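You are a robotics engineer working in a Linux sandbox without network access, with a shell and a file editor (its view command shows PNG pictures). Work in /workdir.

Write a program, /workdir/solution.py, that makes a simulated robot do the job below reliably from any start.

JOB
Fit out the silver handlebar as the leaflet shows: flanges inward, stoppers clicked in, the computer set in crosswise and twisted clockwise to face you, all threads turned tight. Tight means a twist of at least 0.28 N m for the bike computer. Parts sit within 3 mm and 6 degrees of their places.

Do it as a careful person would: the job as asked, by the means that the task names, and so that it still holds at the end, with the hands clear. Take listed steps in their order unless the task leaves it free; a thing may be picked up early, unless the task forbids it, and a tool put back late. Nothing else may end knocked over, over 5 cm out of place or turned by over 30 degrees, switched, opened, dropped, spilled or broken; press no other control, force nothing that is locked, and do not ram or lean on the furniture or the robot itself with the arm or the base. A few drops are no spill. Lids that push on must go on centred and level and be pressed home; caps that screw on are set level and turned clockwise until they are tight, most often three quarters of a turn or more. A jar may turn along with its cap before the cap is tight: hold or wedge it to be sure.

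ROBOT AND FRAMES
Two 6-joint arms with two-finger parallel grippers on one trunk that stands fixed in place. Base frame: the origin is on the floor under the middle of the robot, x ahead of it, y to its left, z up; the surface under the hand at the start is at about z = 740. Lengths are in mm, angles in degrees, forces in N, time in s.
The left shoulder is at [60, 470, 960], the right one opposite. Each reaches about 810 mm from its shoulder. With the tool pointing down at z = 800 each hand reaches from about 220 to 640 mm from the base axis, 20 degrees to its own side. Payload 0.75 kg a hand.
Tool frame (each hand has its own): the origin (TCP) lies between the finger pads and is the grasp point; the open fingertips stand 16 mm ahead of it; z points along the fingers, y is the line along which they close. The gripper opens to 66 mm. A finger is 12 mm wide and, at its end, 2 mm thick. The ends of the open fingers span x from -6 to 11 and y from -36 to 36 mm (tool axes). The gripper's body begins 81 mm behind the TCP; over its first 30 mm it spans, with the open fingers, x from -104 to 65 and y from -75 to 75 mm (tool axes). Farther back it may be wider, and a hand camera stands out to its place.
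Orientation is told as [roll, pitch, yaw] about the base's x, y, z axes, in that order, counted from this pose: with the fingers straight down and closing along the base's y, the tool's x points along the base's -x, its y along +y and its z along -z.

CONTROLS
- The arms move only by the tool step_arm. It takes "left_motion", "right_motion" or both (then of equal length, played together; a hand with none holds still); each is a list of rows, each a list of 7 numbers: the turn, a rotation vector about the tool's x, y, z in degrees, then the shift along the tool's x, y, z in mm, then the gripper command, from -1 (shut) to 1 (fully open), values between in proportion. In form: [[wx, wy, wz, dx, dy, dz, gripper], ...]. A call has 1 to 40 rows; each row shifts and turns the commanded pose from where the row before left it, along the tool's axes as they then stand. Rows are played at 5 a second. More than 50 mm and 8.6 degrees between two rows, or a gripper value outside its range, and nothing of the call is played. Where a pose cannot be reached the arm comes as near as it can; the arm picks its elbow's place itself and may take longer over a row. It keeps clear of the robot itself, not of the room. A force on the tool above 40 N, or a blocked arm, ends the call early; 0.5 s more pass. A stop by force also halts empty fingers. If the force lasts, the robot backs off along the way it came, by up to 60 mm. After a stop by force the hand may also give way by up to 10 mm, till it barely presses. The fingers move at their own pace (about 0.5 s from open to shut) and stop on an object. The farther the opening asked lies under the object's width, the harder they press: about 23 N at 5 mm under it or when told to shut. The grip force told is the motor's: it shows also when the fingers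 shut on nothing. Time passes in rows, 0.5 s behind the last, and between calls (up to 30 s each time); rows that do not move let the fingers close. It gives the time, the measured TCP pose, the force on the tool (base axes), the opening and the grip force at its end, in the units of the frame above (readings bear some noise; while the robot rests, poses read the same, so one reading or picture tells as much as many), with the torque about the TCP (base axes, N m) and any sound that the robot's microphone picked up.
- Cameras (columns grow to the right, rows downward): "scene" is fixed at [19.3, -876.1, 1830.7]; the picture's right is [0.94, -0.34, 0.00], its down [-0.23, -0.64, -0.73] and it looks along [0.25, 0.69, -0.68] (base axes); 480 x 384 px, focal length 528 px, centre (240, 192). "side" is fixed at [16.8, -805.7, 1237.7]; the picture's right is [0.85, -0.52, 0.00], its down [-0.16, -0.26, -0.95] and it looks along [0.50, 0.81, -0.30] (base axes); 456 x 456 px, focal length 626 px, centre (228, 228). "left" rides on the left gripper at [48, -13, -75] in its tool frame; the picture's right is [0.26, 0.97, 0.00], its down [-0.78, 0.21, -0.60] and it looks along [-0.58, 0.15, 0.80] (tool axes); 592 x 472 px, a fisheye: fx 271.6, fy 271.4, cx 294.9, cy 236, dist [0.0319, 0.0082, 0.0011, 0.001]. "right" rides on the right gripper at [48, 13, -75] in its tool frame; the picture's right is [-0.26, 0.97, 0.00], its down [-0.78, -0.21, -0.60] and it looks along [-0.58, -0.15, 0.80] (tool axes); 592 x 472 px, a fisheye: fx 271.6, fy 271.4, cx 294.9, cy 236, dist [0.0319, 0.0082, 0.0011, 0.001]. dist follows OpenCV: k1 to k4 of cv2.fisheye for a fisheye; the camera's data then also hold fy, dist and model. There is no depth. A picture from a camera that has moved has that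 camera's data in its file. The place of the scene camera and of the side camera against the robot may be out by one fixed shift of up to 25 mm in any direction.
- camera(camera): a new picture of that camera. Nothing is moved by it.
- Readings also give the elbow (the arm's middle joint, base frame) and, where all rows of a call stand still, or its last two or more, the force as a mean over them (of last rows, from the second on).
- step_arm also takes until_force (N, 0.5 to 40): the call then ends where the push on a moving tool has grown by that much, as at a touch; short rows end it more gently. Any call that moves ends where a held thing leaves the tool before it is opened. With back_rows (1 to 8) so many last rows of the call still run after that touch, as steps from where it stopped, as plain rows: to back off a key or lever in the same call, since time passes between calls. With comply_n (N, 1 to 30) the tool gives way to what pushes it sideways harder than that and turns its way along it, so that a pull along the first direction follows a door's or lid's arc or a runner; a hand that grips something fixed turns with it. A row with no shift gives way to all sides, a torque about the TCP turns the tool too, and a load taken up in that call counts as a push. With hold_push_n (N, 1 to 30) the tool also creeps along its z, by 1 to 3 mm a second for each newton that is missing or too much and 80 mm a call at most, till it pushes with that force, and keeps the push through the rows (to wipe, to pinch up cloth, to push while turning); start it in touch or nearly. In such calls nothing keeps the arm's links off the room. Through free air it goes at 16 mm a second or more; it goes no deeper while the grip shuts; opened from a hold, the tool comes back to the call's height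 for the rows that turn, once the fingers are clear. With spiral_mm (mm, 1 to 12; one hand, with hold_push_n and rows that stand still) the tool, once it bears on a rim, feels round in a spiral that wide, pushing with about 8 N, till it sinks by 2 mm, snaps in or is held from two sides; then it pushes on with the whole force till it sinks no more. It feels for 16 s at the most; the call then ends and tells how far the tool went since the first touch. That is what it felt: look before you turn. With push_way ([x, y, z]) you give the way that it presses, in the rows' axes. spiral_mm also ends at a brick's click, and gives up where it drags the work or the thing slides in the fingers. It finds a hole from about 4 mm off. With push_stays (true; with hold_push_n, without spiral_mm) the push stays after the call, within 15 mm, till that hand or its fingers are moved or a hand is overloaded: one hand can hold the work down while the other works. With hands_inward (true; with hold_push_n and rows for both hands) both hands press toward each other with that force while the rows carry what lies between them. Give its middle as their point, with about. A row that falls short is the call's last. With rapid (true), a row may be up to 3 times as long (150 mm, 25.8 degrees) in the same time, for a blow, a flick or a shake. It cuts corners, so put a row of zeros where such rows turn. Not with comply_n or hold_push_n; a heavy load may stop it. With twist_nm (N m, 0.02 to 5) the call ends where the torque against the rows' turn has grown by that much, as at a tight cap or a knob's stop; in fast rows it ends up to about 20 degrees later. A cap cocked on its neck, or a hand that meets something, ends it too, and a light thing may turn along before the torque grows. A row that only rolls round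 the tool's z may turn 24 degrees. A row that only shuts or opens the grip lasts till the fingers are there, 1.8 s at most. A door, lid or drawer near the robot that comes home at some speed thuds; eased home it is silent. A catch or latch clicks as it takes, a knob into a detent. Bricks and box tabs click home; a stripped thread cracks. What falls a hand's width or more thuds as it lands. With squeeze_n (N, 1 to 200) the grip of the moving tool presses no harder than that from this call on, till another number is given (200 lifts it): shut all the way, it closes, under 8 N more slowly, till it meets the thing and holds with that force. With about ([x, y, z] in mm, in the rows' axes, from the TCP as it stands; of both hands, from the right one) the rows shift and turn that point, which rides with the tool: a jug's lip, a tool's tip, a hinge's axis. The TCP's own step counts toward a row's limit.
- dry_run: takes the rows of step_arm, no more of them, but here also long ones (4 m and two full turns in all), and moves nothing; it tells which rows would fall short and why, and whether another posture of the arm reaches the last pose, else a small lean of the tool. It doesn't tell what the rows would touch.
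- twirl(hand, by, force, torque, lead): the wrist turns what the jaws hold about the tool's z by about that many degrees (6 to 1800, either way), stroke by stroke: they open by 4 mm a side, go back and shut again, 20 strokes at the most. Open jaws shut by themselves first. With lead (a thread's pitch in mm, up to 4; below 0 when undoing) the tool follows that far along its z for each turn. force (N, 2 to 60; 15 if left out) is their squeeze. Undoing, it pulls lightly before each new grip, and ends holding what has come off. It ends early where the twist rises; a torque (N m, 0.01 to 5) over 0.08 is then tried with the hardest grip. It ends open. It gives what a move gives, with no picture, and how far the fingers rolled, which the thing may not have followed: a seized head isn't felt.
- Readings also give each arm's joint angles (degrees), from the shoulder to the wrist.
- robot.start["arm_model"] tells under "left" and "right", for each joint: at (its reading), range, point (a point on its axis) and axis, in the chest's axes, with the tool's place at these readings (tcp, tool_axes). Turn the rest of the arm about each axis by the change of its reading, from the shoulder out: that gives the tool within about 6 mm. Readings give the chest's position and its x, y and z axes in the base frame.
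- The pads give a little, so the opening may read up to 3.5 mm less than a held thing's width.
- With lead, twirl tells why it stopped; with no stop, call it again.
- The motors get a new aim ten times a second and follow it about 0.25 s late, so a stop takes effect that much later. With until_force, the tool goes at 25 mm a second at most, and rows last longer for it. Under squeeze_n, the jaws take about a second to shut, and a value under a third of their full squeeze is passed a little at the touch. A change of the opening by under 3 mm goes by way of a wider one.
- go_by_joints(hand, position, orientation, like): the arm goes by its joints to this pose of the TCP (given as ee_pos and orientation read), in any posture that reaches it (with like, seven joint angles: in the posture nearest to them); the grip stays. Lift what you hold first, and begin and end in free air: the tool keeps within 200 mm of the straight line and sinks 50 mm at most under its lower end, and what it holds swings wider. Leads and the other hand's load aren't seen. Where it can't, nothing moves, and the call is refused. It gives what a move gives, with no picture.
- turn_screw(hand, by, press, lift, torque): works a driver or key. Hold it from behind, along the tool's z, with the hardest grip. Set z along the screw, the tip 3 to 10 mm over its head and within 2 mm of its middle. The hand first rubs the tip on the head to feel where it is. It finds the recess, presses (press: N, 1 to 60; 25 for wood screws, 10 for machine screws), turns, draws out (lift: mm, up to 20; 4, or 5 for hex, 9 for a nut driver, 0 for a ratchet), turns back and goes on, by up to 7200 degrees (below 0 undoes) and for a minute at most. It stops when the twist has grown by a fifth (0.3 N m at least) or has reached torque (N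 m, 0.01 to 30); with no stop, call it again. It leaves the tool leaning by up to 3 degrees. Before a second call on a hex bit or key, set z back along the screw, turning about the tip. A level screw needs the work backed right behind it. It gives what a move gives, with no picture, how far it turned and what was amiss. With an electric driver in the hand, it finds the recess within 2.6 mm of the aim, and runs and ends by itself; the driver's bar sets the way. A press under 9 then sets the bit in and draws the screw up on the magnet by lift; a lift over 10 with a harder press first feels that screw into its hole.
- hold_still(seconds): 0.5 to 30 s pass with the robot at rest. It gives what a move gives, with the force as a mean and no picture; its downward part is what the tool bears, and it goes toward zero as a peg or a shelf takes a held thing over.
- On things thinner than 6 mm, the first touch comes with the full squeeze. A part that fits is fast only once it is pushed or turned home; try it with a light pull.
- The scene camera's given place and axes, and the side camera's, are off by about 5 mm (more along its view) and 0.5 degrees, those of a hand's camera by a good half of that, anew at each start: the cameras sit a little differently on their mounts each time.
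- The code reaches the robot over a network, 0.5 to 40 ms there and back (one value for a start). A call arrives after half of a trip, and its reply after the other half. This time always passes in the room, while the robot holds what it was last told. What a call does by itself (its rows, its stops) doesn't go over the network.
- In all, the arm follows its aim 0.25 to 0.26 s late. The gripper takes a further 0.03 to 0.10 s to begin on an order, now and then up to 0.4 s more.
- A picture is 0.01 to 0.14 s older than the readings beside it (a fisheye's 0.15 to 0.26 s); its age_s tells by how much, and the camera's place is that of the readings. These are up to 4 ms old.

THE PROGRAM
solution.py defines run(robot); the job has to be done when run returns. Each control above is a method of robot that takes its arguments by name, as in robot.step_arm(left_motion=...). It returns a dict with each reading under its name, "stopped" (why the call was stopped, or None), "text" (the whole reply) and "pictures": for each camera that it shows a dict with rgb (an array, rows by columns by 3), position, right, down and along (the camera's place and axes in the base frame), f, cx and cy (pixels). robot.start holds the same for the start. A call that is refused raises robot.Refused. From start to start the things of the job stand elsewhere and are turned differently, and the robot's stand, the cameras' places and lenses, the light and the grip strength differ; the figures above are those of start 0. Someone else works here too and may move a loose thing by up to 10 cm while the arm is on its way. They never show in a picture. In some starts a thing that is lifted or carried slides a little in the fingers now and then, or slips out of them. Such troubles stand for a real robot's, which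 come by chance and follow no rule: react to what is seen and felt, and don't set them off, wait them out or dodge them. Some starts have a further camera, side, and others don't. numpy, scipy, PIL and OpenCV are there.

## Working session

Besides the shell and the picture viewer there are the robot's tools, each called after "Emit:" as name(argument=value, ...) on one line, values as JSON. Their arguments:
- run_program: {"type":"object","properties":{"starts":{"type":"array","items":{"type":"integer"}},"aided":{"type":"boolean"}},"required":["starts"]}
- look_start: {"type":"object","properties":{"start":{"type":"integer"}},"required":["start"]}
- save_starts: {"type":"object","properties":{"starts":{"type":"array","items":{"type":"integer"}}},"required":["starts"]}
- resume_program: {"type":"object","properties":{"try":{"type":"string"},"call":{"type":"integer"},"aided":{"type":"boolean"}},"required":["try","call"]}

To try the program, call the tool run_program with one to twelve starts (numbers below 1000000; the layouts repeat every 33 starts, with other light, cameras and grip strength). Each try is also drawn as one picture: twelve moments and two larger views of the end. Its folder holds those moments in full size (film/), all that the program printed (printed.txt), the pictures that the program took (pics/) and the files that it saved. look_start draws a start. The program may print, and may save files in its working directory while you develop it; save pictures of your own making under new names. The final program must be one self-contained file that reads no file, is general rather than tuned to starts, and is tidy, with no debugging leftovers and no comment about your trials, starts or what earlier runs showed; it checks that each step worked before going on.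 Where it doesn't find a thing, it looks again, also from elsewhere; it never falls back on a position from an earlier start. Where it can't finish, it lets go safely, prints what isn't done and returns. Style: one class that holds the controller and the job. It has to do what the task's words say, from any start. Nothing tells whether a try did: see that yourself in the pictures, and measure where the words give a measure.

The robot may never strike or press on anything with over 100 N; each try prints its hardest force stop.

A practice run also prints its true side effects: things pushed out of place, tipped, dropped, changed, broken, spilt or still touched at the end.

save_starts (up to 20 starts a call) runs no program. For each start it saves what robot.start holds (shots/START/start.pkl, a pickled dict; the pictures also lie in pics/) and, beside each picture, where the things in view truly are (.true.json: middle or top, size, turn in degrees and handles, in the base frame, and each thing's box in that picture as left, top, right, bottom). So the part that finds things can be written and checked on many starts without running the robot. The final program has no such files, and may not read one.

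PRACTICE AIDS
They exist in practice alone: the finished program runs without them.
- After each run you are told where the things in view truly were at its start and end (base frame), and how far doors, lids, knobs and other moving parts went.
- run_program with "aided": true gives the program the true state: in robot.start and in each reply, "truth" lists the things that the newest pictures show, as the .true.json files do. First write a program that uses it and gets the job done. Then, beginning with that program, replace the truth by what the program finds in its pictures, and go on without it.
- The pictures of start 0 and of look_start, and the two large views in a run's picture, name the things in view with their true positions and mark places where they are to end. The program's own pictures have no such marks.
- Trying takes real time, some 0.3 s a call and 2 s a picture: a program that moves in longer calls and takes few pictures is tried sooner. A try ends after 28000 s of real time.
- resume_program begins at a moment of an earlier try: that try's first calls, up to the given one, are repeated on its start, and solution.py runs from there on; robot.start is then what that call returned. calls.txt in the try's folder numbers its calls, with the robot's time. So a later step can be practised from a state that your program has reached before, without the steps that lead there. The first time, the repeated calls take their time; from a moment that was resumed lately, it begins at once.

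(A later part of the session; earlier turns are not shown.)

```bash
cd /workdir && cat src/30_vision.py src/35_find.py src/45_survey.py src/50_pick.py
```

```text
    # ------------------------------------------------------------------ fitting outlines

    def unhidden(self, view):
        """The pixels that show the room rather than the hand or the lens's rim."""
        if "free" not in view:
            lens, seat = view["lens"], self.mount[view["hand"]]
            size = view["rgb"].shape[1::-1]
            grid = np.stack(np.meshgrid(np.linspace(0, size[0], 74), np.linspace(0, size[1], 59)), -1)
            rays = to_rays(lens, grid)
            margin = np.minimum(rays @ seat[2, :3] - 0.2, rays[..., 2] - 0.44).astype(np.float32)
            free = (cv2.resize(margin, size) > 0).astype(np.uint8)
            for side in (-1, 1):
                for piece in FINGER:
                    corners = apply(inverse(seat), (np.array(piece) + EY * view["width"] / 2) * [1, side, 1])
                    flat = corners[:, :2] / np.maximum(corners[:, 2:], 1)
                    hull = unit(corners[cv2.convexHull(flat.astype(np.float32), returnPoints=False)[:, 0]])
                    edge = np.linspace(hull, np.roll(hull, -1, 0), 8, axis=1).reshape(-1, 3)
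                    cv2.fillPoly(free, [np.round(to_pixels(lens, edge)).astype(np.int32)], 0)
            view["free"] = cv2.erode(free, np.ones((5, 5), np.uint8))
        return view["free"]

    def in_sight(self, view, pixels):
        return sample(cv2.copyMakeBorder(self.unhidden(view), 1, 1, 1, 1, cv2.BORDER_CONSTANT, value=0), pixels + 1)

    def tints(self, view):
        """Colours from all over the picture, and their tints."""
        colours = view["rgb"][::4, ::4][self.unhidden(view)[::4, ::4] > 0] + np.float32(1)
        return colours, np.log(colours[:, :2] / colours[:, 1:])

    def balanced(self, view):
        """The picture scaled so that the table's grey is one in each channel; a clipped channel counts as the brightest."""
        colours, tints = self.tints(view)
        grey = (np.abs(tints - self.cast[view["hand"]]) < 0.06).all(1) & (colours[:, 1] > 45) & (colours.max(1) < 245)
        rgb = view["rgb"] / np.median(colours[grey] if grey.sum() > 50 else colours, axis=0)
        return rgb + np.clip((view["rgb"] - np.float32(240)) / 10, 0, 1) * (rgb.max(2, keepdims=True) - rgb)

    def evidence(self, view, colour):
        """A picture that is the higher the more a pixel has this colour."""
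        if colour not in view:
            rgb = view["plain"] if "plain" in view else cv2.GaussianBlur(self.balanced(view), (0, 0), 0.6)
            red, green, blue = np.moveaxis(rgb, -1, 0)
            light = rgb.mean(2)
            view[colour] = {"blue": lambda: np.clip((blue - red) / (light + 0.25), 0, 1),
                            "orange": lambda: np.clip((red - green) / (light + 0.25) - 0.15, 0, 1),
                            "dark": lambda: np.clip(1.2 - 1.2 * rgb.max(2) - 1.5 * np.ptp(rgb, axis=2), 0, 1),
                            "green": lambda: np.clip((8 * green - 4 * (red + blue)) / (light + 0.25), 0, 1),
                            "display": lambda: np.clip(6 * green - 3 * (red + blue), 0, 1) * (light > 0.8),
                            "plain": lambda: rgb,
                            "metal": lambda: 1.5 * np.log(rgb + 0.2)}[colour]()
        return view[colour]

    def edges(self, solid, T, view, reach):
        """For each outline point in sight: its direction, how far off the picture's edge is (mm), pixels per mm, contrast."""
        local = inverse(self.camera(view)) @ T
        points, normals = outline(solid, inverse(local)[:3, 3])
        if len(points) < 4:
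            return None
        pixels = to_pixels(view["lens"], apply(local, points))
        across = (to_pixels(view["lens"], apply(local, points + 0.1 * normals)) - pixels) / 0.1
        scale = np.linalg.norm(across, axis=1)
        seen = self.in_sight(view, pixels[:, None] + unit(across)[:, None] * np.array([[-2], [2]])).min(1) > 0
        if seen.sum() < 4:
            return None
        points, normals, pixels, across, scale = (a[seen] for a in (points, normals, pixels, across, scale))
        half = int(np.ceil(2 * np.clip(reach * np.median(scale), 1.5, 30)))
        steps = np.arange(-half - 6, half + 7) / 2
        probes = pixels[:, None] + steps[:, None] * unit(across)[:, None]
        sideways = unit(across)[:, None, ::-1] * [1, -1]
        fall, change = (np.mean([sample(self.evidence(view, colour), probes + k * sideways) for k in (-1, 0, 1)], axis=0)
                        for colour in (solid["colour"], "plain"))
        fall, change = fall[:, :-4] - fall[:, 4:], change[:, :-4] - change[:, 4:]
        if fall.ndim == 3:
            fall = np.linalg.norm(fall - gaussian_filter1d(fall, 4, axis=1), axis=2)
        fall = fall * (minimum_filter1d(self.in_sight(view, probes), 5, axis=1)[:, 2:-2] > 0)
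        fall = (fall * (fall >= maximum_filter1d(fall, 3, axis=1)))[:, 4:-4]
        rows, best = np.arange(len(fall)), (fall / (1 + (2 * steps[6:-6] / half) ** 2)).argmax(1)
        # The colour score finds the edge; the plain colours, which blur evenly, place it.
        near = change[rows[:, None], best[:, None] + np.arange(1, 8)]
        near = (near * unit(near[:, 2:5].sum(1))[:, None]).sum(2)
        peak = near[:, 1:-1].argmax(1)
        before, top, after = (near[rows, peak + k] for k in range(3))
        between = np.clip((after - before) / np.maximum(2 * top - before - after, 1e-6), -1, 1) / 2
        return points, normals, (steps[6:-6][best] + (peak - 2 + between) / 2) / scale, scale, fall[rows, best]

    def fit(self, solid, guess, views, spread, axes=np.eye(4), reaches=(6, 4, 2.5, 1.5, 1, 0.7)):
        """Lays the solid's outline on the pictures' edges; gives its pose and the share of the outline that is met.

        spread holds the guess's uncertainty along and about the axes of that frame, in mm and degrees."""
        T, share = guess, 0.0
        own = np.kron(np.eye(2), axes[:3, :3].T @ guess[:3, :3])
        firmness = own.T @ np.diag((np.array(spread) * np.repeat([1, DEG], 3)) ** -2.0) @ own
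        for reach in reaches:
            found = [e for e in (self.edges(shape, T, view, reach) for shape in solid.get("marks", [solid]) for view in views) if e]
            if not found:
                return guess, 0.0
            points, normals, off, scale, contrast = (np.concatenate(column) for column in zip(*found))
            J = np.c_[normals, np.cross(points, normals)]
            trust = np.clip(contrast / 0.15, 0, 1) ** 2 * (contrast > 0.03)
            noise = np.maximum(0.5 / scale + 0.1, reach / 4)
            gone, x = difference(inverse(guess) @ T, np.eye(4)), np.zeros(6)
            for width in (3, 2, 1.5, 1.5):
                weight = trust / (1 + ((off - J @ x) / (width * noise)) ** 2) ** 2 / (8 * noise ** 2)
                x = np.linalg.solve(J.T @ (J * weight[:, None]) + firmness, J.T @ (weight * off) - firmness @ gone)
            T = T @ nudged(np.eye(4), x)
            share = (trust * (np.abs(off - J @ x) < 2 * noise)).sum() / max(len(off), 25)
        return T, share


    # ------------------------------------------------------------------ finding things

    def patches(self, solid, views, low, high):
        """Middle and long axis of each place in this box where the pictures agree on the solid's colour, best first."""
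        colour, radius = solid["patch"]
        xs, ys, zs = (np.arange(a, b, step) for a, b, step in zip(low, high, (3, 3, 8)))
        points = np.stack(np.meshgrid(zs, xs, ys, indexing="ij"), -1)[..., [1, 2, 0]]
        total, weights = np.zeros(points.shape[:3]), np.full(points.shape[:3], 0.02)
        for view in views:
            local = apply(inverse(self.camera(view)), points).astype(np.float32)
            pixels = to_pixels(view["lens"], local)
            weight = self.in_sight(view, pixels) * (200 / np.linalg.norm(local, axis=-1)) ** 3
            total += weight * sample(self.evidence(view, colour), pixels)
            weights += weight
        mean = total / weights
        score = gaussian_filter(mean, (0, radius / 3, radius / 3)) - gaussian_filter(mean, (0, radius, radius))
        tops = np.argwhere((score == maximum_filter(score, (9, int(radius * 2.5), int(radius * 2.5)))) & (score > 0.1))
        found = []
        for k, i, j in tops[np.argsort(-score[tuple(tops.T)])]:
            near = np.linalg.norm(points[k] - points[k, i, j], axis=-1) < max(4 * radius, 7 * radius - 21)
            pieces = label(near & (gaussian_filter(mean[k], 1) > 0.6 * gaussian_filter(mean[k], radius / 3)[i, j]))[0]
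            inside = points[k][(pieces == pieces[i, j]) & near]
            long = np.linalg.eigh(np.cov(inside[:, :2].T))[1][:, 1]
            found.append((inside.mean(0) if radius > 10 else points[k, i, j], np.arctan2(long[1], long[0])))
        return found

    def best_views(self, point, views, count=4):
        """The views that show this point largest, with nothing of the hand or the stand before it."""
        scores = []
        for view in views:
            camera = self.camera(view)
            local = apply(inverse(camera), point + 12 * np.vstack([np.eye(3), -np.eye(3)]))
            seen = self.in_sight(view, to_pixels(view["lens"], local)[None]).mean()
            way = camera[:3, 3] - point
            hidden = distances(self.stand_blocks, point + unit(way) * np.arange(45, np.linalg.norm(way), 8)[:, None]).min() < 4
            scores.append(seen ** 2 * (0.3 if hidden else 1) / np.linalg.norm(way))
        return [views[k] for k in np.argsort(scores)[::-1][:count] if scores[k] > 0.4 * max(scores)]

    def find(self, solid, views, low, high, count=1):
        """Poses of up to that many such things in this box."""
        found = []
        for middle, long in self.patches(solid, views, low, high)[:count + 6]:
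            if any(np.linalg.norm(middle - T[:3, 3]) < 20 for T, _ in found):
                continue
            near = self.best_views(middle, views)
            best, share = None, 0.0
            for tilt, yaw, height in solid["postures"]:
                guess = frame(about(2, long + yaw * DEG) @ about(1, tilt * DEG), (*middle[:2], TABLE + height))
                T, met = self.fit(solid, guess, near, (6, 6, 6, 2, 2, 20), reaches=(8, 6, 4, 2.5, 1.5, 1, 0.7))
                if met > share:
                    best, share = T, met
                if share > 0.85 and (solid not in (GRIP, COMPUTER) or yaw > 90):
                    break
            self.note(solid, middle, best, share)
            if share > 0.5:
                found.append((best, share))
            if sum(share > 0.75 for _, share in found) == count:
                break
        return [T for T, _ in sorted(found, key=lambda entry: -entry[1])[:count]]

    def locate_stand(self, views):
        """Finds the computer mount and both ends of the bar."""
        for mount in self.find(MOUNT, views, (450, -300, TABLE + 122), (800, 300, TABLE + 160), 2):
            for yaw in sorted(np.arange(-30, 30.1, 1.5), key=abs):
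                S = frame(about(2, yaw * DEG), mount[:3, 3])
                fits = {}
                for hand in HANDS:
                    guess = S @ bar_end(SIDE[hand])
                    near = self.best_views(apply(guess, 30 * EZ), views)
                    fits[hand] = self.fit(BAR_END, guess, near, (6, 4, 5, 0.5, 1, 0.1), guess, (8, 6, 4, 2.5, 1.5, 1, 0.7))
                    self.note(BAR_END, guess[:3, 3], *fits[hand])
                if min(share for _, share in fits.values()) > 0.45:
                    self.ends = {hand: T for hand, (T, _) in fits.items()}
                    across = (self.ends["left"] - self.ends["right"])[:3, 3]
                    self.stand = axis_frame(mount[:3, 3], EZ, across)
                    self.stand_blocks = stand_blocks(self.stand)
                    return True
        return False

    def locate_leaflet(self, points):
        """The leaning leaflet behind the bar as an obstacle, from matched points; without them, as near as it can stand."""
        local = apply(inverse(self.stand), points)
        local = local[(np.abs(local - (90, 0, 0)) < (170, 340, 120)).all(1)]
        best, middle, slope = 15, np.array([45.0, 0, 0]), about(1, -54 * DEG)
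        for yaw in np.arange(-24, 24.1, 2) * DEG:
            R = about(2, yaw) @ about(1, -54 * DEG)
            depth = local @ R[:, 2]
            for level in np.arange(-130, -15, 4):
                flat = np.abs(depth - level) < 5
                if flat.sum() > best:
                    best, slope = flat.sum(), R
                    middle = R @ [0, np.percentile(local[flat] @ R[:, 1], (3, 97)).mean(), level]
        return block(self.stand @ frame(slope, middle) @ frame(p=(0, 0, -30)), (230, 250, 33))

    # ------------------------------------------------------------------ surveying the table

    def move_both(self, position, yaw, lean):
        """Takes both hands to mirrored poses high over the table."""
        goals = {hand: self.joints(hand, downward(np.multiply(position, (1, SIDE[hand], 1)), -SIDE[hand] * yaw, lean)) for hand in HANDS}
        if self.follow({hand: self.spaced(hand, [self.true_q(hand), goals[hand]], 30, 7) for hand in HANDS}):
            raise RuntimeError("a hand was stopped while looking round")

    def survey(self, shift=(0, 0, 0)):
        """Pictures of the whole table from both hands."""
        self.opening = dict.fromkeys(HANDS, OPEN)
        views = []
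        for position, yaw, lean in SURVEY:
            self.move_both(np.add(position, shift), yaw, lean)
            self.play({hand: [self.aim[hand]] for hand in HANDS})
            views += [self.look(hand, rested=True) for hand in HANDS]
        self.move_both(*PARKED)
        return views

    def park(self, hand):
        position, yaw, lean = PARKED
        T = downward(np.multiply(position, (1, SIDE[hand], 1)), -SIDE[hand] * yaw, lean)
        if np.linalg.norm(difference(T, self.tool(hand)) * np.repeat([1, 100], 3)) > 25:
            self.travel(hand, T)

    def make_way(self, hand):
        """Parks the other hand."""
        self.park(HANDS[1 - HANDS.index(hand)])

    def get_bearings(self):
        """Calibrates the arms and finds the stand, the leaflet and the parts."""
        views, seats = [], dict(self.mount)
        for shift in SHIFTS:
            views = views[-20:] + self.survey(shift)
            self.mount = dict(seats)
            agreeing, points = self.calibrate(views)
            if agreeing > 100 and self.locate_stand(views):
                break
        else:
            raise RuntimeError("the handlebar was not found")
        neighbours = [block(self.stand @ frame(p=(0, side * (off + 400), -140)), (600, 400, height))
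                      for side in (-1, 1) for off, height in ((520, 55), (640, 200))]
        self.sockets = dict.fromkeys(HANDS, self.stand)
        self.fixed = ROOM + self.stand_blocks + [self.locate_leaflet(points)] + neighbours
        self.take_stock(views)

    def take_stock(self, views):
        """Finds the parts that still lie on the table."""
        x, y = self.stand[:2, 3]
        self.parts = [part for part in self.parts if "seat" in part]
        for solid, count in ((GRIP, 2), (COLLAR, 4), (STOPPER, 2), (COMPUTER, 1)):
            count -= sum(part["solid"] is solid for part in self.parts)
            found = self.find(solid, views, (x - 385, y - 540, TABLE + 8), (x + 20, y + 540, TABLE + 42), count) if count else []
            self.parts += [{"solid": solid, "pose": T} for T in found]
        for T in (part["pose"] for part in self.parts if part["solid"] is GRIP and 26 < part["pose"][2, 3] - TABLE < 40):
            T = axis_frame(T[:3, 3], T[:3, 2] * (1, 1, 0), EZ)
            self.rests = [old for old in self.rests if np.linalg.norm(old[:3, 3] - T[:3, 3]) > 150] + [T]
        for rest in self.rests:
            for part in (part for part in self.parts if part["solid"] is COLLAR):
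                local = inverse(rest) @ part["pose"]
                if np.hypot(*local[:2, 3]) < 5 and abs(local[2, 2]) > 0.98:
                    part["pose"] = rest @ frame(p=local[2, 3] * EZ)
        self.fixtures = self.fixed + [b for T in self.rests for b in rest_blocks(T)]

    # ------------------------------------------------------------------ picking up

    def refit(self, part, views):
        """Measures a lying part anew; tells whether it is still about where it was."""
        solid, best = part["solid"], (None, 0.0)
        for reaches in ((4, 2.5, 1.5, 1, 0.7), (10, 7, 5, 3, 2, 1, 0.7)):
            best = max(best, self.fit(solid, part["pose"], views, (6, 6, 3, 2, 2, 10), reaches=reaches), key=lambda fit: fit[1])
            if best[1] > 0.7:
                break
        self.note(solid, part["pose"][:3, 3], *best)
        latest = self.fit(solid, best[0], views[-1:], np.full(6, 0.5), reaches=(1,))[1] if best[1] > 0.5 else 0.0
        print("  refit %s %.2f %.2f" % (solid["name"], best[1], latest))
        if latest > 0.4:
            part["pose"] = best[0]
        return latest > 0.4

    def pick(self, part, plan):
        """Takes the part as planned, looking at it twice on the way in, and draws it clear."""
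        hand, way, name, views = plan["hand"], plan["entry"][:3], part["solid"]["name"], []
        self.make_way(hand)
        self.opening[hand] = plan["entry"][3]
        self.travel(hand, shifted(part["pose"] @ plan["grasp"], 70 * way))
        for off in (24, 0):
            views.append(self.look(hand))
            if not self.refit(part, views):
                raise RuntimeError(f"the {name} is not where it was")
            T = part["pose"] @ plan["grasp"]
            if self.slide(hand, shifted(T, off * way), 10 if off else 5):
                raise RuntimeError(f"the {hand} hand was stopped on its way to the {name}")
        self.settle(hand, T, 1.0, 3)
        self.tell(hand, "at", T)
        width = self.fingers(hand, 0)
        if abs(width - part["solid"]["across"] + 2) > 4.5:
            self.fingers(hand, plan["entry"][3])
            self.slide(hand, shifted(T, 70 * way))
            raise RuntimeError(f"the fingers did not close on the {name}")
        planned, middle = inverse(plan["grasp"]), (inverse(self.tool(hand)) @ part["pose"])[:3, 3]
        part["in_hand"] = axis_frame(middle * (1, 0, 1), planned[:3, 2] * (1, 0, 1), planned[:3, 1])
        if part["solid"] is COLLAR and part["in_hand"][0, 2] < 0:
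            part["in_hand"] = part["in_hand"] @ frame(about(1, np.pi))
        part["origin"], part["pose"], self.held[hand] = part["pose"], None, part
        part.pop("seat", None)
        raised = shifted(self.tool(hand), 7 * EZ)
        self.slide(hand, raised, 5)
        self.slide(hand, shifted(raised, 55 * way))

    def check_hold(self, hand, view):
        """Measures how the part lies in the fingers; tells whether it could."""
        part, tool = self.held[hand], self.pose(hand, view["q"] + self.offset[hand])
        best, middle = (None, 0.0), part["in_hand"][:3, 3]
        for angle in (0, 15, -15, 30, -30, 50, -50, 75, -75):
            for x, z in ((0, 0), (0, 6), (6, 0), (-6, 0), (0, -6)):
                if best[1] < 0.85:
                    guess = tool @ frame(about(1, angle * DEG), middle + (x, 0, z)) @ frame(p=-middle) @ part["in_hand"]
                    T, share = self.fit(part["solid"], guess, [view], (4, 0.7, 4, 3, 10, 3), tool, (4, 2.5, 1.5, 1, 0.7))
                    best = (T, share) if share > best[1] + 0.04 else best
        self.note(part["solid"], apply(tool, middle), *best)
        if best[1] > 0.5:
            print("  hold %s %.2f" % (part["solid"]["name"], best[1]), (inverse(tool) @ best[0] - part["in_hand"])[:3, 3], "%.0f" % (np.arccos(min(1, (inverse(tool) @ best[0])[:3, 2] @ part["in_hand"][:3, 2])) / DEG))
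            part["in_hand"] = inverse(tool) @ best[0]
        return best[1] > 0.5

    def set_down(self, hand, T, way, opening):
        """Lays the held part down with the tool at T."""
        part = self.held[hand]
        self.travel(hand, shifted(T, 8 * EZ + 50 * way))
        self.slide(hand, shifted(T, 8 * EZ))
        self.slide(hand, shifted(T, -2 * EZ), 3, free=False)
        part["pose"], self.held[hand] = self.tool(hand) @ part["in_hand"], None
        self.fingers(hand, opening)
        self.slide(hand, shifted(self.tool(hand), 60 * way))

    def lay_aside(self, hand):
        """Puts the held part back where it came from, or else on a clear spot of the table."""
        part = self.held[hand]
        ways = [part["origin"]] + [downward((0, 0, 0), 0, lean) @ part["in_hand"] for lean in (0, 30, -30)]
        places = [part["origin"][None]] + [self.free_places(part, pose) for pose in ways]
        tools = np.vstack(places) @ inverse(part["in_hand"])
        costs, exits = self.grasp_costs(hand, part, tools, np.repeat([0, 40, 80, 80, 80], [len(some) for some in places]))
        if costs.min() == np.inf:
            raise RuntimeError(f"there is no place for the {part['solid']['name']}")
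        self.set_down(hand, tools[costs.argmin()], exits[costs.argmin(), :3], exits[costs.argmin(), 3])

    def stage(self, part, uses):
        """Plans a pick that suits the part's use, first moving the part to a better place if need be."""
        bearable = min(prices.min() for _, prices in uses.values()) + (8 if part["solid"] in (STOPPER, COMPUTER) else 40)
        for _ in range(4):
            plan = self.plan_pick(part, uses)
            relay = self.plan_relay(part, uses) if plan["cost"] > bearable else plan
            if part["solid"] is COMPUTER and min(plan["cost"], relay["cost"]) > bearable and self.swivel(part):
                continue
            if relay["cost"] + 6 >= plan["cost"]:
                break
            self.pick(part, relay)
            self.set_down(relay["hand"], relay["place"] @ relay["grasp"], relay["exit"][:3], relay["exit"][3])
        else:
            plan = self.plan_pick(part, uses)
        if plan["cost"] == np.inf:
            raise RuntimeError(f"no hand can get at the {part['solid']['name']}")
        return plan
```

```bash
cd /workdir && cat src/40_plan.py
```

```text
    # ------------------------------------------------------------------ planning

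    def obstacles(self, skip=None):
        lying = [part for part in self.parts if part is not skip and part["pose"] is not None]
        return self.fixtures + [b for part in lying for b in blocks_of(part["solid"], part["pose"])]

    def leeway(self, hand, q):
        """By how many degrees the arm stays clear of its limits and of a straight elbow or wrist."""
        motors = q - self.offset[hand]
        room = np.minimum(motors - self.limits[hand][0], self.limits[hand][1] - motors).min(-1) - 4 * DEG
        return np.min([room, q[..., 2] - 13 * DEG, q[..., 4] - 15 * DEG, 140 * DEG - np.abs(q[..., 3])], axis=0) / DEG

    def gaps(self, hand, q, width, blocks, load=None):
        """For sets of joint angles: the room left round the fingertips with their load, and round the rest of the arm."""
        elbow, wrist, T, _ = self.chain(hand, q)
        fingers = np.vstack([(FINGER_BALLS + [0, width / 2, 0, 0]) * [1, side, 1, 1] for side in (-1, 1)])
        front = fingers[:, 2] > -20
        tips = fingers[front] if load is None else np.vstack([fingers[front], load])
        balls = np.vstack([tips, fingers[~front], HAND_BALLS])
        points = balls[:, :3] @ np.swapaxes(T[..., :3, :3], -1, -2) + T[..., None, :3, 3]
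        forearm = wrist[..., None, :] + np.linspace(0.15, 1, 6)[:, None] * (elbow - wrist)[..., None, :]
        room = distances(blocks, np.concatenate([points, forearm], -2)) - np.r_[balls[:, 3], np.full(6, 38)]
        return room[..., :len(tips)].min(-1), room[..., len(tips):].min(-1)

    def load(self, hand):
        part = self.held[hand]
        return None if part is None else balls_of(part["solid"], part["in_hand"])

    def width(self, hand):
        return max(self.opening[hand], self.reply[hand + "_width"])

    def route(self, hand, goal):
        """A joint path to the goal that keeps clear of everything known, slower where it is tight; or None."""
        start, blocks = self.true_q(hand), self.obstacles()

        def room(q):
            return np.minimum(*self.gaps(hand, q, self.width(hand), blocks, self.load(hand)))

        ends = self.pose(hand, np.array([start, goal]))
        ends_room = room(np.array([start, goal]))

        def passable(a, b):
            q = np.array([a] + self.spaced(hand, [a, b], 14, 5))
            away = np.linalg.norm(self.pose(hand, q)[:, None, :3, 3] - ends[:, :3, 3], axis=-1)
            return (room(q) > np.minimum(25, (ends_room - 1.5 + 0.15 * away).min(1))).all()

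        nodes, way = np.array([start, goal]), [0, 1]
        if not passable(start, goal):
            vias = [shifted(T, by) for T in ends for d in (25, 60, 120, 200) for by in (d * EZ, -d * T[:3, 2], d * (EZ - EX) / 1.4, -d * EX)]
            for share in self.chance.uniform(-0.1, 1.1, 60):
                T = self.pose(hand, start + share * (goal - start))
                place = *(T[:2, 3] + self.chance.normal((-30, 0), 50)), self.chance.uniform(880, 1060)
                vias.append(frame(turn(self.chance.normal(0, 0.15, 3)) @ T[:3, :3], place))
            vias = self.joints(hand, np.array(vias))
            nodes = np.vstack([nodes, vias[(self.leeway(hand, vias) > 0) & (room(vias) > min(25, ends_room.min()))]])
            cost = np.linalg.norm((nodes[:, None] - nodes) * [5, 5, 4, 1.5, 2, 1], axis=-1) + 0.3
            passed = set()
            while True:
                length, before = dijkstra(cost, indices=1, return_predecessors=True)
                if np.isinf(length[0]):
                    return None
                way = [0]
                while way[-1] != 1:
                    way.append(before[way[-1]])
                for i, j in zip(way[:-1], way[1:]):
                    if (i, j) not in passed and not passable(nodes[i], nodes[j]):
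                        cost[i, j] = cost[j, i] = np.inf
                        break
                    passed.add((i, j))
                else:
                    break
        path = np.array([start] + self.spaced(hand, nodes[way], 5, 1.1))
        rows = np.r_[0, np.cumsum(1 / np.clip(room(path[1:]) / 7, 2, 6.5))]
        at = np.linspace(0, rows[-1], int(np.ceil(rows[-1])) + 1)[1:]
        return np.stack([np.interp(at, rows, angles) for angles in path.T], -1)

    def back_out(self, hand):
        """Moves the hand a little way out of a tight place, to where it has the most room."""
        T = self.tool(hand)
        ways = unit([-T[:3, 2], EZ - T[:3, 2], EZ, -EX])
        q = self.joints(hand, frame(p=ways[:, None] * np.array([[10], [20], [30], [40]])) @ T)
        room = np.minimum(*self.gaps(hand, q, self.width(hand), self.obstacles(), self.load(hand)))
        merit = np.where(self.leeway(hand, q) > -8, np.minimum(room, 15), -50).sum(1)
        self.slide(hand, shifted(T, 40 * ways[merit.argmax()]), 5, free=False)

    def travel(self, hand, T):
        """Takes the tool to T through free air."""
        goal = self.joints(hand, T)
        if self.leeway(hand, goal) < -2:
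            raise RuntimeError(f"the {hand} hand cannot reach its goal")
        path = self.route(hand, goal)
        if path is None:
            self.back_out(hand)
            path = self.route(hand, goal)
        if path is None:
            raise RuntimeError(f"the {hand} hand finds no free way")
        if self.follow({hand: path}) or np.abs(goal - self.true_q(hand)).max() > 6 * DEG:
            raise RuntimeError(f"the {hand} hand was stopped on its way")

    @staticmethod
    def approach(T, distances_off):
        """Tool poses that lie back from T along the fingers."""
        return T[..., None, :, :] @ frame(p=-np.array(distances_off)[:, None] * EZ)

    def strain(self, hand, q):
        """The cost of working near the arm's limits."""
        leeway = self.leeway(hand, q)
        return np.where(leeway > 0, (np.maximum(20 - leeway, 0) / 10) ** 2, np.inf)

    @staticmethod
    def crowding(tips, body):
        """The cost of passing with only so much room round the fingertips and round the arm."""
        cost = 0.6 * np.maximum(4 - tips, 0) ** 2 + (np.maximum(20 - body, 0) / 4) ** 2
        return np.where((tips > -1) & (body > 2), cost, np.inf)

    def grasp_costs(self, hand, part, tools, prices, margin=0.0):
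        """What it costs to take the part with each of these tool poses, and the way in and the opening for each.

        Poses that cannot come within the margin of the best are not looked into."""
        shape = tools.shape[:-2]
        tools, prices = tools.reshape(-1, 4, 4), np.broadcast_to(prices, shape).ravel()
        costs, entries = np.full(len(tools), np.inf), np.zeros((len(tools), 4))
        queue = np.flatnonzero((tools[:, 2, 2] < -0.25) & (prices < np.inf))
        least = prices[queue] + self.strain(hand, self.joints(hand, tools[queue]))
        queue, least = queue[np.argsort(least)], np.sort(least)
        blocks, across = np.array(self.obstacles(part)), part["solid"]["across"]
        for first in range(0, len(queue), 40):
            if least[first] >= costs.min() + margin:
                break
            some = queue[first:first + 40]
            shut, body = self.gaps(hand, self.joints(hand, tools[some]), across - 2, blocks)
            possible = self.crowding(shut, body) < np.inf
            some, shut = some[possible], shut[possible]
            for upward, slack, price in ((0, 16, 0), (0, 9, 2), (1, 16, 0.5), (1, 9, 2.5)) if len(some) else ():
                ways = upward * EZ - (1 - upward) * tools[some, :3, 2]
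                q = self.joints(hand, frame(p=ways[:, None] * np.array([[0], [12], [28], [48], [70]])) @ tools[some, None])
                tips, body = (gap.min(1) for gap in self.gaps(hand, q, across + slack, blocks))
                cost = prices[some] + price + self.strain(hand, q).max(1) + self.crowding(np.minimum(tips, shut), body)
                better = cost < costs[some]
                costs[some[better]], entries[some[better]] = cost[better], np.c_[ways, np.full(len(some), across + slack)][better]
        return costs.reshape(shape), entries.reshape(shape + (4,))

    def threading(self, hand, in_hand, stations):
        """The best way for this hand to carry a part, held like that, along the bar: its cost and its tool pose at the bar's end."""
        rolls = np.arange(-48, 49, 8.0)
        upright = inverse(axis_frame(in_hand[:3, 3], in_hand[:3, 2], -EZ))
        at_end = self.ends[hand] @ frame(about(2, rolls * DEG)) @ upright
        q = self.joints(hand, frame(p=np.outer(stations, self.ends[hand][:3, 2])) @ at_end[:, None])
        tips, body = (gap.min(1) for gap in self.gaps(hand, q, RELEASE, self.fixtures))
        leeway = self.leeway(hand, q).min(1)
        cost = (rolls / 30) ** 2 + self.crowding(tips, body + 4) + (np.maximum(30 - leeway, 0) / 10) ** 2
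        cost[leeway < 0] = np.inf
        return cost.min(), at_end[cost.argmin()]

    def mounting(self, hand, solid, in_hand, seat):
        """Like threading, for the whole way to the seat, and the station reached; a collar may stop short, to be taken anew."""
        ways = []
        for goal, price in ((seat, 0), (20, 15)) if solid is COLLAR and seat > 20 else ((seat, 0),):
            cost, T = self.threading(hand, in_hand, np.linspace(-solid["tubes"][-1][1] - 25, goal, 3))
            ways.append((cost + price, T, goal))
        return min(ways, key=lambda way: way[0])

    @staticmethod
    def holds(solid):
        """Ways to hold the part, as the tool's pose in its frame, each with its price."""
        if solid is COMPUTER:
            return [(clasping(flip, lean, along, roll, 6 - 0.4 * abs(roll)), (along / 20) ** 2 + abs(roll) / 2 + max(lean - 40, 0) / 5)
                    for flip in (0, 180) for lean in (-45, -38, -30, -20, 0, 20, 28, 36, 43, 49)
                    for along in (-24, -12, 0, 12, 24) for roll in (0, -10, 10)]
        if solid is GRIP:
            ways = [(along, pitch, depth, ((along - 30) / 28) ** 2 + (pitch / 25) ** 2 + (depth - 3) / 4)
                    for along in (-25, 0, 18, 32) for pitch in (-20, 0, 20, 40) for depth in (3, 7, 10, 12.5) if along < 32 or pitch >= 0]
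        elif solid is COLLAR:
            ways = [(-1, pitch, depth, ((pitch - 10) / 25) ** 2 + ((depth - 3) / 4) ** 2)
                    for pitch in (-45, -20, 0, 12, 28, 45, 60, 70) for depth in (3, 5, 7, 10, 12.5)]
        else:
            ways = [(along, pitch, depth, ((pitch - 45) / 25) ** 2 + abs(depth - 7) / 4 + price)
                    for pitch in (-20, 0, 12, 28, 45, 60) for depth in (3, 7, 10) for along, price in ((max(flush(pitch, depth), -6), 0), (0, 6))]
        return [(holding(np.eye(4), along, 0, pitch, depth), price) for along, pitch, depth, price in ways]

    def grasps(self, solid, price_of):
        """Tool poses in the part's frame with their prices, to which price_of adds what each hold costs later on."""
        holds = self.holds(solid)
        turns = frame(about(2, np.arange(0, 360, 360 if solid is COMPUTER else 6) * DEG))
        turns = np.vstack([turns, frame(about(1, np.pi)) @ turns]) if solid is COLLAR else turns
        prices = [price + price_of(inverse(hold)) for hold, price in holds]
        return np.vstack([turns @ hold for hold, _ in holds]), np.repeat(prices, len(turns))

    def plan_pick(self, part, uses):
        """The best way to take the part where it lies; uses holds the grasps of each hand that may take it."""
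        plans = []
        for hand, (grasps, prices) in uses.items():
            tools = part["pose"] @ grasps
            costs, entries = self.grasp_costs(hand, part, tools, prices + 8 * tools[:, 2, 1] ** 2)
            plans.append({"cost": costs.min(), "hand": hand, "grasp": grasps[costs.argmin()], "entry": entries[costs.argmin()]})
        return min(plans, key=lambda plan: plan["cost"])

    def free_places(self, part, pose):
        """Poses on clear spots of the table in which the part could lie as it does in this pose."""
        solid, R = part["solid"], pose[:3, :3]
        height = max(outer * np.hypot(*R[2, :2]) - z * R[2, 2] for *ends, _, outer in solid["tubes"] for z in ends)
        spots = np.array([(*(self.stand[:2, 3] + (x, y)), TABLE + 12) for x in range(-300, -80, 30) for y in range(-385, 386, 35)])
        size = np.linalg.norm(balls_of(solid, np.eye(4))[:, :3], axis=1).max()
        spots = spots[distances(self.obstacles(part)[1:], spots) > size + 18]
        yaws = np.arange(0, 360, 15 if solid is COMPUTER else 360 if abs(R[2, 2]) > 0.9 else 45) * DEG
        return (frame(p=spots[:, None] + (height - 12) * EZ) @ frame(about(2, yaws) @ R)).reshape(-1, 4, 4)

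    def plan_relay(self, part, uses):
        """The best way to move the part to a place from which it can be taken for its use; at worst to the middle of the table."""
        places = self.free_places(part, part["pose"])
        carries = []
        for hand in HANDS:
            grasps, prices = self.grasps(part["solid"], lambda in_hand: 0)
            tools = part["pose"] @ grasps
            costs, entries = self.grasp_costs(hand, part, tools, prices + 8 * tools[:, 2, 1] ** 2, 8)
            good = np.argsort(costs)[:np.isfinite(costs).sum()]
            carries += [(hand, grasps[k], costs[k], entries[k]) for k in good[np.unique(np.geomspace(1, len(good), 14).astype(int)) - 1]] if len(good) else []
        if not carries or not len(places):
            return {"cost": np.inf}
        carrying = np.array([cost + self.strain(hand, self.joints(hand, places @ grasp)) for hand, grasp, cost, _ in carries]).min(0)
        onward = 60 + np.linalg.norm(places[:, :2, 3] - (320, 0), axis=1) / 5
        for hand, (grasps, prices) in uses.items():
            good = np.flatnonzero(prices < prices.min() + 4)
            good = good[::len(good) // 40 + 1]
            costs = self.grasp_costs(hand, part, places[:, None] @ grasps[good], prices[good] + carrying[:, None], 4)[0]
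            onward = np.fmin(onward, costs.min(1, initial=np.inf) - np.nan_to_num(carrying, posinf=0))
        plans = []
        for hand, grasp, cost, entry in carries:
            costs, exits = self.grasp_costs(hand, part, places @ grasp, cost + onward)
            k = costs.argmin()
            plans.append({"cost": costs[k], "hand": hand, "grasp": grasp, "entry": entry, "place": places[k], "exit": exits[k]})
        return min(plans, key=lambda plan: plan["cost"])
```

```bash
cd /workdir && cat src/55_bar.py src/70_job.py src/90_run.py src/dev_base.py src/full.py
```

```text
    # ------------------------------------------------------------------ fitting out the bar

    def on_bar(self, hand, s):
        return self.ends[hand] @ frame(p=s * EZ)

    def station(self, hand, T):
        """How far in from the bar's end T lies."""
        return (inverse(self.ends[hand]) @ T)[2, 3]

    def sight_end(self, hand):
        """Measures the bar's end closely, with the camera of the hand that will work on it."""
        self.opening[hand], views = OPEN, []
        for roll in (-15, 30, 5):
            self.travel(hand, self.approach(holding(self.ends[hand], 5, SIDE[hand] * roll, 15), [40])[0])
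            views.append(self.look(hand))
        T, share = self.fit(BAR_END, self.ends[hand], views, (4, 4, 4, 0.5, 0.7, 0.1), self.ends[hand])
        self.note(BAR_END, self.ends[hand][:3, 3], T, share)
        if share > 0.4:
            self.ends[hand] = axis_frame(T[:3, 3], T[:3, 2], EZ)

    def seen_on_bar(self, hand, solid, near, views, play=0.7):
        """The pose and share of a part's outline where it is on the bar, about that station and cocked by about play degrees."""
        shapes = [STOPPER_HEAD if solid is STOPPER else dict(solid, shaft=11.1)]
        if solid is COLLAR and near < 20:
            shapes.append(BUTTED_COLLAR)
        best = max((self.fit(shape, self.on_bar(hand, near + off), views, (1.5, 1.5, 5, play, play, 0.1), self.ends[hand], (4, 2.5, 1.5, 1, 0.7))
                    for shape in shapes for off in (0, -5, -10, -18, 5)), key=lambda fit: fit[1])
        self.note(solid, self.on_bar(hand, near)[:3, 3], *best)
        return best

    def locate_on_bar(self, hand, part):
        """Measures where on the bar a part sits, from here and else from other sides; gives its station."""
        views = []
        for roll in (None, 20, -20):
            if roll:
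                self.opening[hand] = OPEN
                self.travel(hand, self.approach(holding(part["pose"], -25, roll, 15), [55])[0])
            views = views[-1:] + [self.look(hand)]
            T, share = self.seen_on_bar(hand, part["solid"], self.station(hand, part["pose"]), views)
            if share > (0.45 if roll else 0.55):
                part["pose"] = axis_frame(T[:3, 3], self.ends[hand][:3, 2], EZ)
                return self.station(hand, T)
        self.parts = [other for other in self.parts if other is not part]
        raise RuntimeError(f"the {part['solid']['name']} is not on the bar")

    def offered(self, hand, lined_up, tilt, place):
        """The tool pose that holds the part nose down by that tilt, with its front at that place from the bar's end."""
        part, end = self.held[hand], self.ends[hand]
        front = frame(p=-part["solid"]["tubes"][-1][1] * EZ)
        return end @ frame(about(0, tilt * DEG), place) @ front @ inverse(end) @ lined_up @ inverse(part["in_hand"])

    def line_up(self, hand, seat, tilt, place):
        """Brings the held part before the bar's end; gives its pose were it level and at that end."""
        part = self.held[hand]
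        for _ in range(4):
            cost, T, part["reach"] = self.mounting(hand, part["solid"], part["in_hand"], seat)
            if cost == np.inf:
                break
            lined_up = T @ part["in_hand"]
            self.travel(hand, self.offered(hand, lined_up, tilt, place - 17 * EZ))
            seen = self.check_hold(hand, self.look(hand))
            T = self.offered(hand, lined_up, tilt, place - EZ)
            if seen and self.leeway(hand, self.joints(hand, T)) > 0 and np.abs(difference(T, self.tool(hand))[3:]).max() < 8 * DEG:
                self.slide(hand, T, 4)
                self.settle(hand, T, 0.7)
                self.tell(hand, "pre", T)
                return lined_up
        raise RuntimeError(f"the {part['solid']['name']} cannot be lined up with the bar")

    def started(self, hand):
        """Whether the held part is on the bar: a stopper by how far it has gone in, a ring by its looks."""
        part, end = self.held[hand], self.ends[hand]
        solid, T, share = part["solid"], self.carried(hand), 1.0
        if solid is not STOPPER:
            T, share = self.seen_on_bar(hand, solid, self.station(hand, T), [self.look(hand)], 4)
        tip = apply(inverse(end) @ T, solid["tubes"][-1][1] * EZ)
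        print("   tip", tip, (inverse(end) @ T)[:2, 2] / DEG, "%.2f" % share, self.heard)
        if share < 0.6 or tip[2] < 4 or np.hypot(*tip[:2]) > 4 or T[:3, 2] @ end[:3, 2] < np.cos(9 * DEG):
            return False
        part["in_hand"] = inverse(self.tool(hand)) @ T
        return True

    def thread(self, hand, seat):
        """Starts the held part on the bar: a ring is hooked over the bar's upper edge and levelled, a stopper circles into the bore."""
        part, end = self.held[hand], self.ends[hand]
        solid, front = part["solid"], part["solid"]["tubes"][-1][1]
        for aside, up in ((0, 0.3), (0, -1), (0, 1.6), (1.2, 0.3), (-1.2, 0.3)):
            stages = np.array(PLUGGING if solid is STOPPER else HOOKING) + (0, aside, up, 0, 0, 0)
            lined_up, path = self.line_up(hand, seat, stages[0, 0], stages[0, 1:4]), []
            for tilt, *place, push, down in np.linspace(stages[:-1], stages[1:], 5, axis=1)[:, 1:].reshape(-1, 6):
                path.append(self.loaded(hand, self.offered(hand, lined_up, tilt, place), push * end[:3, 2] - down * EZ, end[:3, 3]))
            part["seat"] = hand, seat
            self.follow({hand: path}, free=False)
            if self.started(hand) or "snap" in self.heard:
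                return
            self.relax(hand)
            self.slide(hand, shifted(self.tool(hand), -(self.station(hand, self.carried(hand)) + front + 20) * end[:3, 2]), 5, free=False)
            del part["seat"]
        raise RuntimeError(f"the {solid['name']} does not go on the bar")

    def push_along(self, hand, goal, home):
        """Slides the held part in along the bar to that station, presses it home if told to, and lets it go."""
        part, axis = self.held[hand], self.ends[hand][:3, 2]
        front, up = part["solid"]["tubes"][-1][1], self.carried(hand)[:3, 1]

        def lined_up():
            P = self.carried(hand)
            guided = np.clip(self.station(hand, P) + front, 0, 2 * front)
            bearing = front - guided / 2
            if guided < 35:
                P = axis_frame(apply(P, bearing * EZ) - bearing * axis, axis, up)
            return self.station(hand, P), P[:3, 3], P @ inverse(part["in_hand"])

        s, at, T = lined_up()
        for _ in range(16):
            before, stroke = s, min(goal - s, 16 if s < 0 else 30)
            if stroke < 2.5:
                break
            self.slide(hand, shifted(T, stroke * axis), 5, free=False)
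            self.tell(hand, "stroke %.1f" % (s + stroke - goal), shifted(T, stroke * axis))
            s, at, T = lined_up()
            if s - before < 0.4 * stroke and goal - s > 5:
                wiggle = [frame(about(2, angle * DEG), at) @ frame(p=-at) @ T for angle in (0, 0, 1.2, 2.5, 0, -2.5, -1.2, 0)]
                self.follow({hand: [self.loaded(hand, T, 7 * min(k, 1) * axis, at) for k, T in enumerate(wiggle)]}, free=False)
                self.tell(hand, "unjam", T)
                s, at, T = lined_up()
            if s - before < 1:
                break
        if home:
            self.press(hand, T, 7 * axis, at)
            self.tell(hand, "press %.1f" % (lined_up()[0] - goal), T)
        self.relax(hand)
        part["pressed"] = home
        part["pose"], self.held[hand] = self.on_bar(hand, self.station(hand, self.carried(hand))), None
        self.fingers(hand, RELEASE)
        self.slide(hand, self.approach(self.tool(hand), [40])[0])

    def reach_on_bar(self, hand, part, hold):
        """The tool pose for this hold on a part that is on the bar, from which the part can be pushed to its seat."""
        cost, T = self.threading(hand, inverse(hold), np.array([self.station(hand, part["pose"]), part["seat"][1]]))
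        if cost == np.inf:
            raise RuntimeError(f"the {part['solid']['name']} cannot be reached on the bar")
        return shifted(T, (part["pose"] - self.ends[hand])[:3, 3])

    def regrip(self, hand, part):
        """Takes a part that is on the bar anew, with no finger ahead of it."""
        pitch, depth = (45, 7) if part["solid"] is STOPPER else (12, 3)
        hold = holding(np.eye(4), 25 if part["solid"] is GRIP else flush(pitch, depth) - 0.7, 0, pitch, depth)
        T = self.reach_on_bar(hand, part, hold)
        self.opening[hand] = RELEASE
        self.travel(hand, self.approach(T, [35])[0])
        self.slide(hand, T, 6)
        self.settle(hand, T, 0.8, 2)
        self.fingers(hand, 0)
        part["in_hand"], self.held[hand] = inverse(hold), part

    def click_in(self, hand, part):
        """Pushes on a stopper's head with the shut fingertips until it clicks."""
        axis, T = self.ends[hand][:3, 2], self.reach_on_bar(hand, part, holding(np.eye(4), -9, 0, 45, 15))
        self.opening[hand] = 0
        self.travel(hand, shifted(T, -18 * axis))
        self.slide(hand, shifted(T, -4 * axis), 5)
        self.settle(hand, shifted(T, -4 * axis), 1.5, 2)
        T = shifted(T, (part["seat"][1] - self.station(hand, part["pose"])) * axis)
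        self.slide(hand, shifted(T, -2 * axis), 3, free=False)
        self.tell(hand, "near %s" % self.heard, T)
        for force in (9, 14, 19):
            self.press(hand, T, force * axis, apply(T, 15 * EZ))
            self.tell(hand, "thumb %d %s" % (force, self.heard), T)
            if "snap" in self.heard[-1:]:
                break
        self.slide(hand, shifted(T, -15 * axis), 5, free=False)
        self.opening[hand] = RELEASE
        self.travel(hand, self.approach(T, [40])[0])

    def choose(self, hand, solid, seat):
        """The part of this kind that is laid out for this seat: on this hand's side, and an inner collar by its grip's flange."""
        lying = sorted((part for part in self.parts if "seat" not in part), key=lambda part: -SIDE[hand] * part["pose"][1, 3])
        grips, own = ([part for part in lying if part["solid"] is kind] for kind in (GRIP, solid))
        if not own:
            raise RuntimeError(f"no {solid['name']} was found")
        if seat == SEATS[0][2] and grips:
            return min(own[:2], key=lambda part: np.linalg.norm(part["pose"][:3, 3] - apply(grips[0]["pose"], 94 * EZ)))
        return own[0]

    def fit_part(self, hand, solid, seat):
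        """Puts a part of this kind on its seat, or finishes seating the one that is there."""
        part = next((part for part in self.parts if part.get("seat") == (hand, seat)), None)
        self.make_way(hand)
        if part is None:
            if seat == SEATS[0][2]:
                self.sight_end(hand)
            part = self.choose(hand, solid, seat)
            self.pick(part, self.stage(part, {hand: self.grasps(solid, lambda in_hand: self.mounting(hand, solid, in_hand, seat)[0])}))
            self.heard = []
            self.thread(hand, seat)
            self.push_along(hand, *((seat, True) if solid is GRIP else (min(part["reach"], seat - 4), False)))
        for _ in range(4):
            gap = seat - self.locate_on_bar(hand, part)
            print("  gap %.1f" % gap, self.notes[-1][3], self.heard)
            if "snap" in self.heard[-1:] if solid is STOPPER else gap < 2.5 and part.get("pressed"):
                return
            if solid is STOPPER and gap < 12:
                self.click_in(hand, part)
            else:
                self.regrip(hand, part)
                self.push_along(hand, *((seat - 4, False) if solid is STOPPER else (seat, True)))
        raise RuntimeError(f"the {solid['name']} does not go home")

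    # ------------------------------------------------------------------ the job

    def free_hands(self):
        """Lets go of what the hands hold, on the bar or the mount where it is, else on the table, and parks them."""
        for hand in HANDS:
            part = self.held[hand]
            if part is not None and "seat" not in part:
                self.lay_aside(hand)
            elif part is not None:
                self.relax(hand)
                part["pose"], self.held[hand] = self.carried(hand), None
                self.fingers(hand, part["solid"]["across"] + 14)
                self.slide(hand, self.approach(self.tool(hand), [40])[0])
        for hand in HANDS:
            self.park(hand)

    def persist(self, step, *arguments):
        """Carries out a step; after a mishap it looks over the table again and tries anew. Tells whether it worked."""
        for attempt in range(ATTEMPTS):
            try:
                if self.upset:
                    self.free_hands()
                    self.take_stock(self.survey(SHIFTS[attempt % len(SHIFTS)]))
                self.upset = True
                step(*arguments)
                self.upset = False
                return True
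            except self.troubles as trouble:
                print(f"Trouble: {trouble}.")
        return False

    def run(self):
        chains = [[(f"the {hand} {name}", self.fit_part, hand, solid, seat) for name, solid, seat in SEATS] for hand in HANDS]
        chains.append([("the computer", self.fit_computer)])
        try:
            self.get_bearings()
            for steps in chains:
                while steps and self.persist(*steps[0][1:]):
                    print(f"Fitted {steps.pop(0)[0]}.")
                    self.mark("step%d" % (9 - sum(map(len, chains))))
            self.free_hands()
        except self.troubles as trouble:
            print(f"Giving up: {trouble}.")
        if any(chains):
            print(f"Not done: {', '.join(step[0] for steps in chains for step in steps)}.")


def run(robot):
    HandlebarJob(robot).run()


import pickle, time, os
np.set_printoptions(precision=2,suppress=True,linewidth=200)
class Counted:
    def __init__(s,robot,n=0): s.r=robot; s.n=n; s.start=robot.start; s.Refused=getattr(robot,'Refused',Exception)
    def __getattr__(s,name):
        f=getattr(s.r,name)
        def g(**k):
            s.n+=1; r=f(**k)
            if 'truth' in r: s.truth=r['truth']
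            return r
        return g
class Dev(HandlebarJob):
    def __init__(s,robot):
        s.hist=[]; s.views=[]; s.t0=time.time()
        super().__init__(Counted(robot)); s.start={k:v for k,v in robot.start.items()}
    def take(s,reply):
        super().take(reply)
        s.hist.append(({k:v for k,v in reply.items() if k not in('pictures','truth')},{h:s.aim[h].copy() for h in HANDS},{h:s.q[h].copy() for h in HANDS}))
        if reply['stopped']: print('  STOPPED',s.robot.n,reply['stopped'][:150])
    def look(s,hand,rested=False):
        v=super().look(hand,rested); v['n']=len(s.views); v['time']=s.reply['time_s']; v['call']=s.robot.n; v['truth']=s.robot.__dict__.get('truth'); s.views.append(dict(v,fix=v['fix'])); return v
    def calibrate(s,views):
        r=super().calibrate(views)
        for v in views: s.views[v['n']]['fix']=v['fix']
        return r
    def dump(s,name='log.pkl'):
        keep=('hand','rgb','q','width','lens','fix','n','time','call','truth')
        for v in s.views:
            for k in list(v):
                if k not in keep: del v[k]
        d={k:v for k,v in s.__dict__.items() if k not in('robot','troubles')}; d['calls']=s.robot.n
        pickle.dump(d,open(name,'wb'))
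    def mark(s,name):
        V=s.views; s.views=[]; s.dump(name+'.pkl'); s.views=V; print('MARK',name,'call',s.robot.n,'t',s.reply['time_s'])
    @classmethod
    def resume(c,robot,path):
        s=c.__new__(c); s.__dict__.update(pickle.load(open('/workdir/runs/'+path+'.pkl','rb'))); s.robot=Counted(robot,s.calls); s.troubles=(RuntimeError,)
        if 'sag' in s.__dict__:
            del s.sag; s.anchored={}
            for h in HANDS: s.anchor(h)
        return s
    def note(s,solid,middle,T,share): s.__dict__.setdefault('notes',[]).append((solid['name'],middle,T,share))
    def tell(s,h,tag,T=None):
        print(' ',tag,'#%d'%s.robot.n,s.tool(h)[:3,3] if T is None else difference(s.tool(h),T)*np.repeat([1,1/DEG],3),'F',s.reply[h+'_force'],'w',s.reply[h+'_width'])
    def say(s,h,tag='',ref=None):
        r=s.reply; T=s.tool(h); t=r['text']; snd=[l for l in t.split('\n') if 'sound' in l or 'heard' in l]
        print(tag,'#%d'%s.robot.n,T[:3,3] if ref is None else difference(inverse(ref[0])@T,inverse(ref[0])@ref[1])*np.repeat([1,1/DEG],3),'F',np.array(r[h+'_force']) if ref is None else np.array(r[h+'_force'])@ref[0][:3,:3],'w',r[h+'_width'],*snd)
def relink(j):
    for p in j.parts: p['solid']={s['name']:s for s in (COLLAR,GRIP,STOPPER,COMPUTER)}[p['solid']['name']]
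    return j
def tr(j,name):
    t=[t for t in j.views[-1]['truth'] or [] if t['name']==name]; return (t[0]['centre'],t[0]['yaw'],t[0]['tilt']) if t else None
import builtins, traceback, sys
def print(*a,**k):
    with open('dbg.txt','a') as f:
        builtins.print(*a,file=f,**k)
        if sys.exc_info()[0] not in (None,RuntimeError): traceback.print_exc(file=f)
    if a and str(a[0]).startswith(('Trouble','Giving','Not done','!')): builtins.print(*a)
def run(robot):
    j=Dev(robot)
    try: j.run()
    except Exception as e: print('! CRASH',repr(e)[:150],traceback.extract_tb(e.__traceback__)[-1].name)
    finally: j.dump()
```

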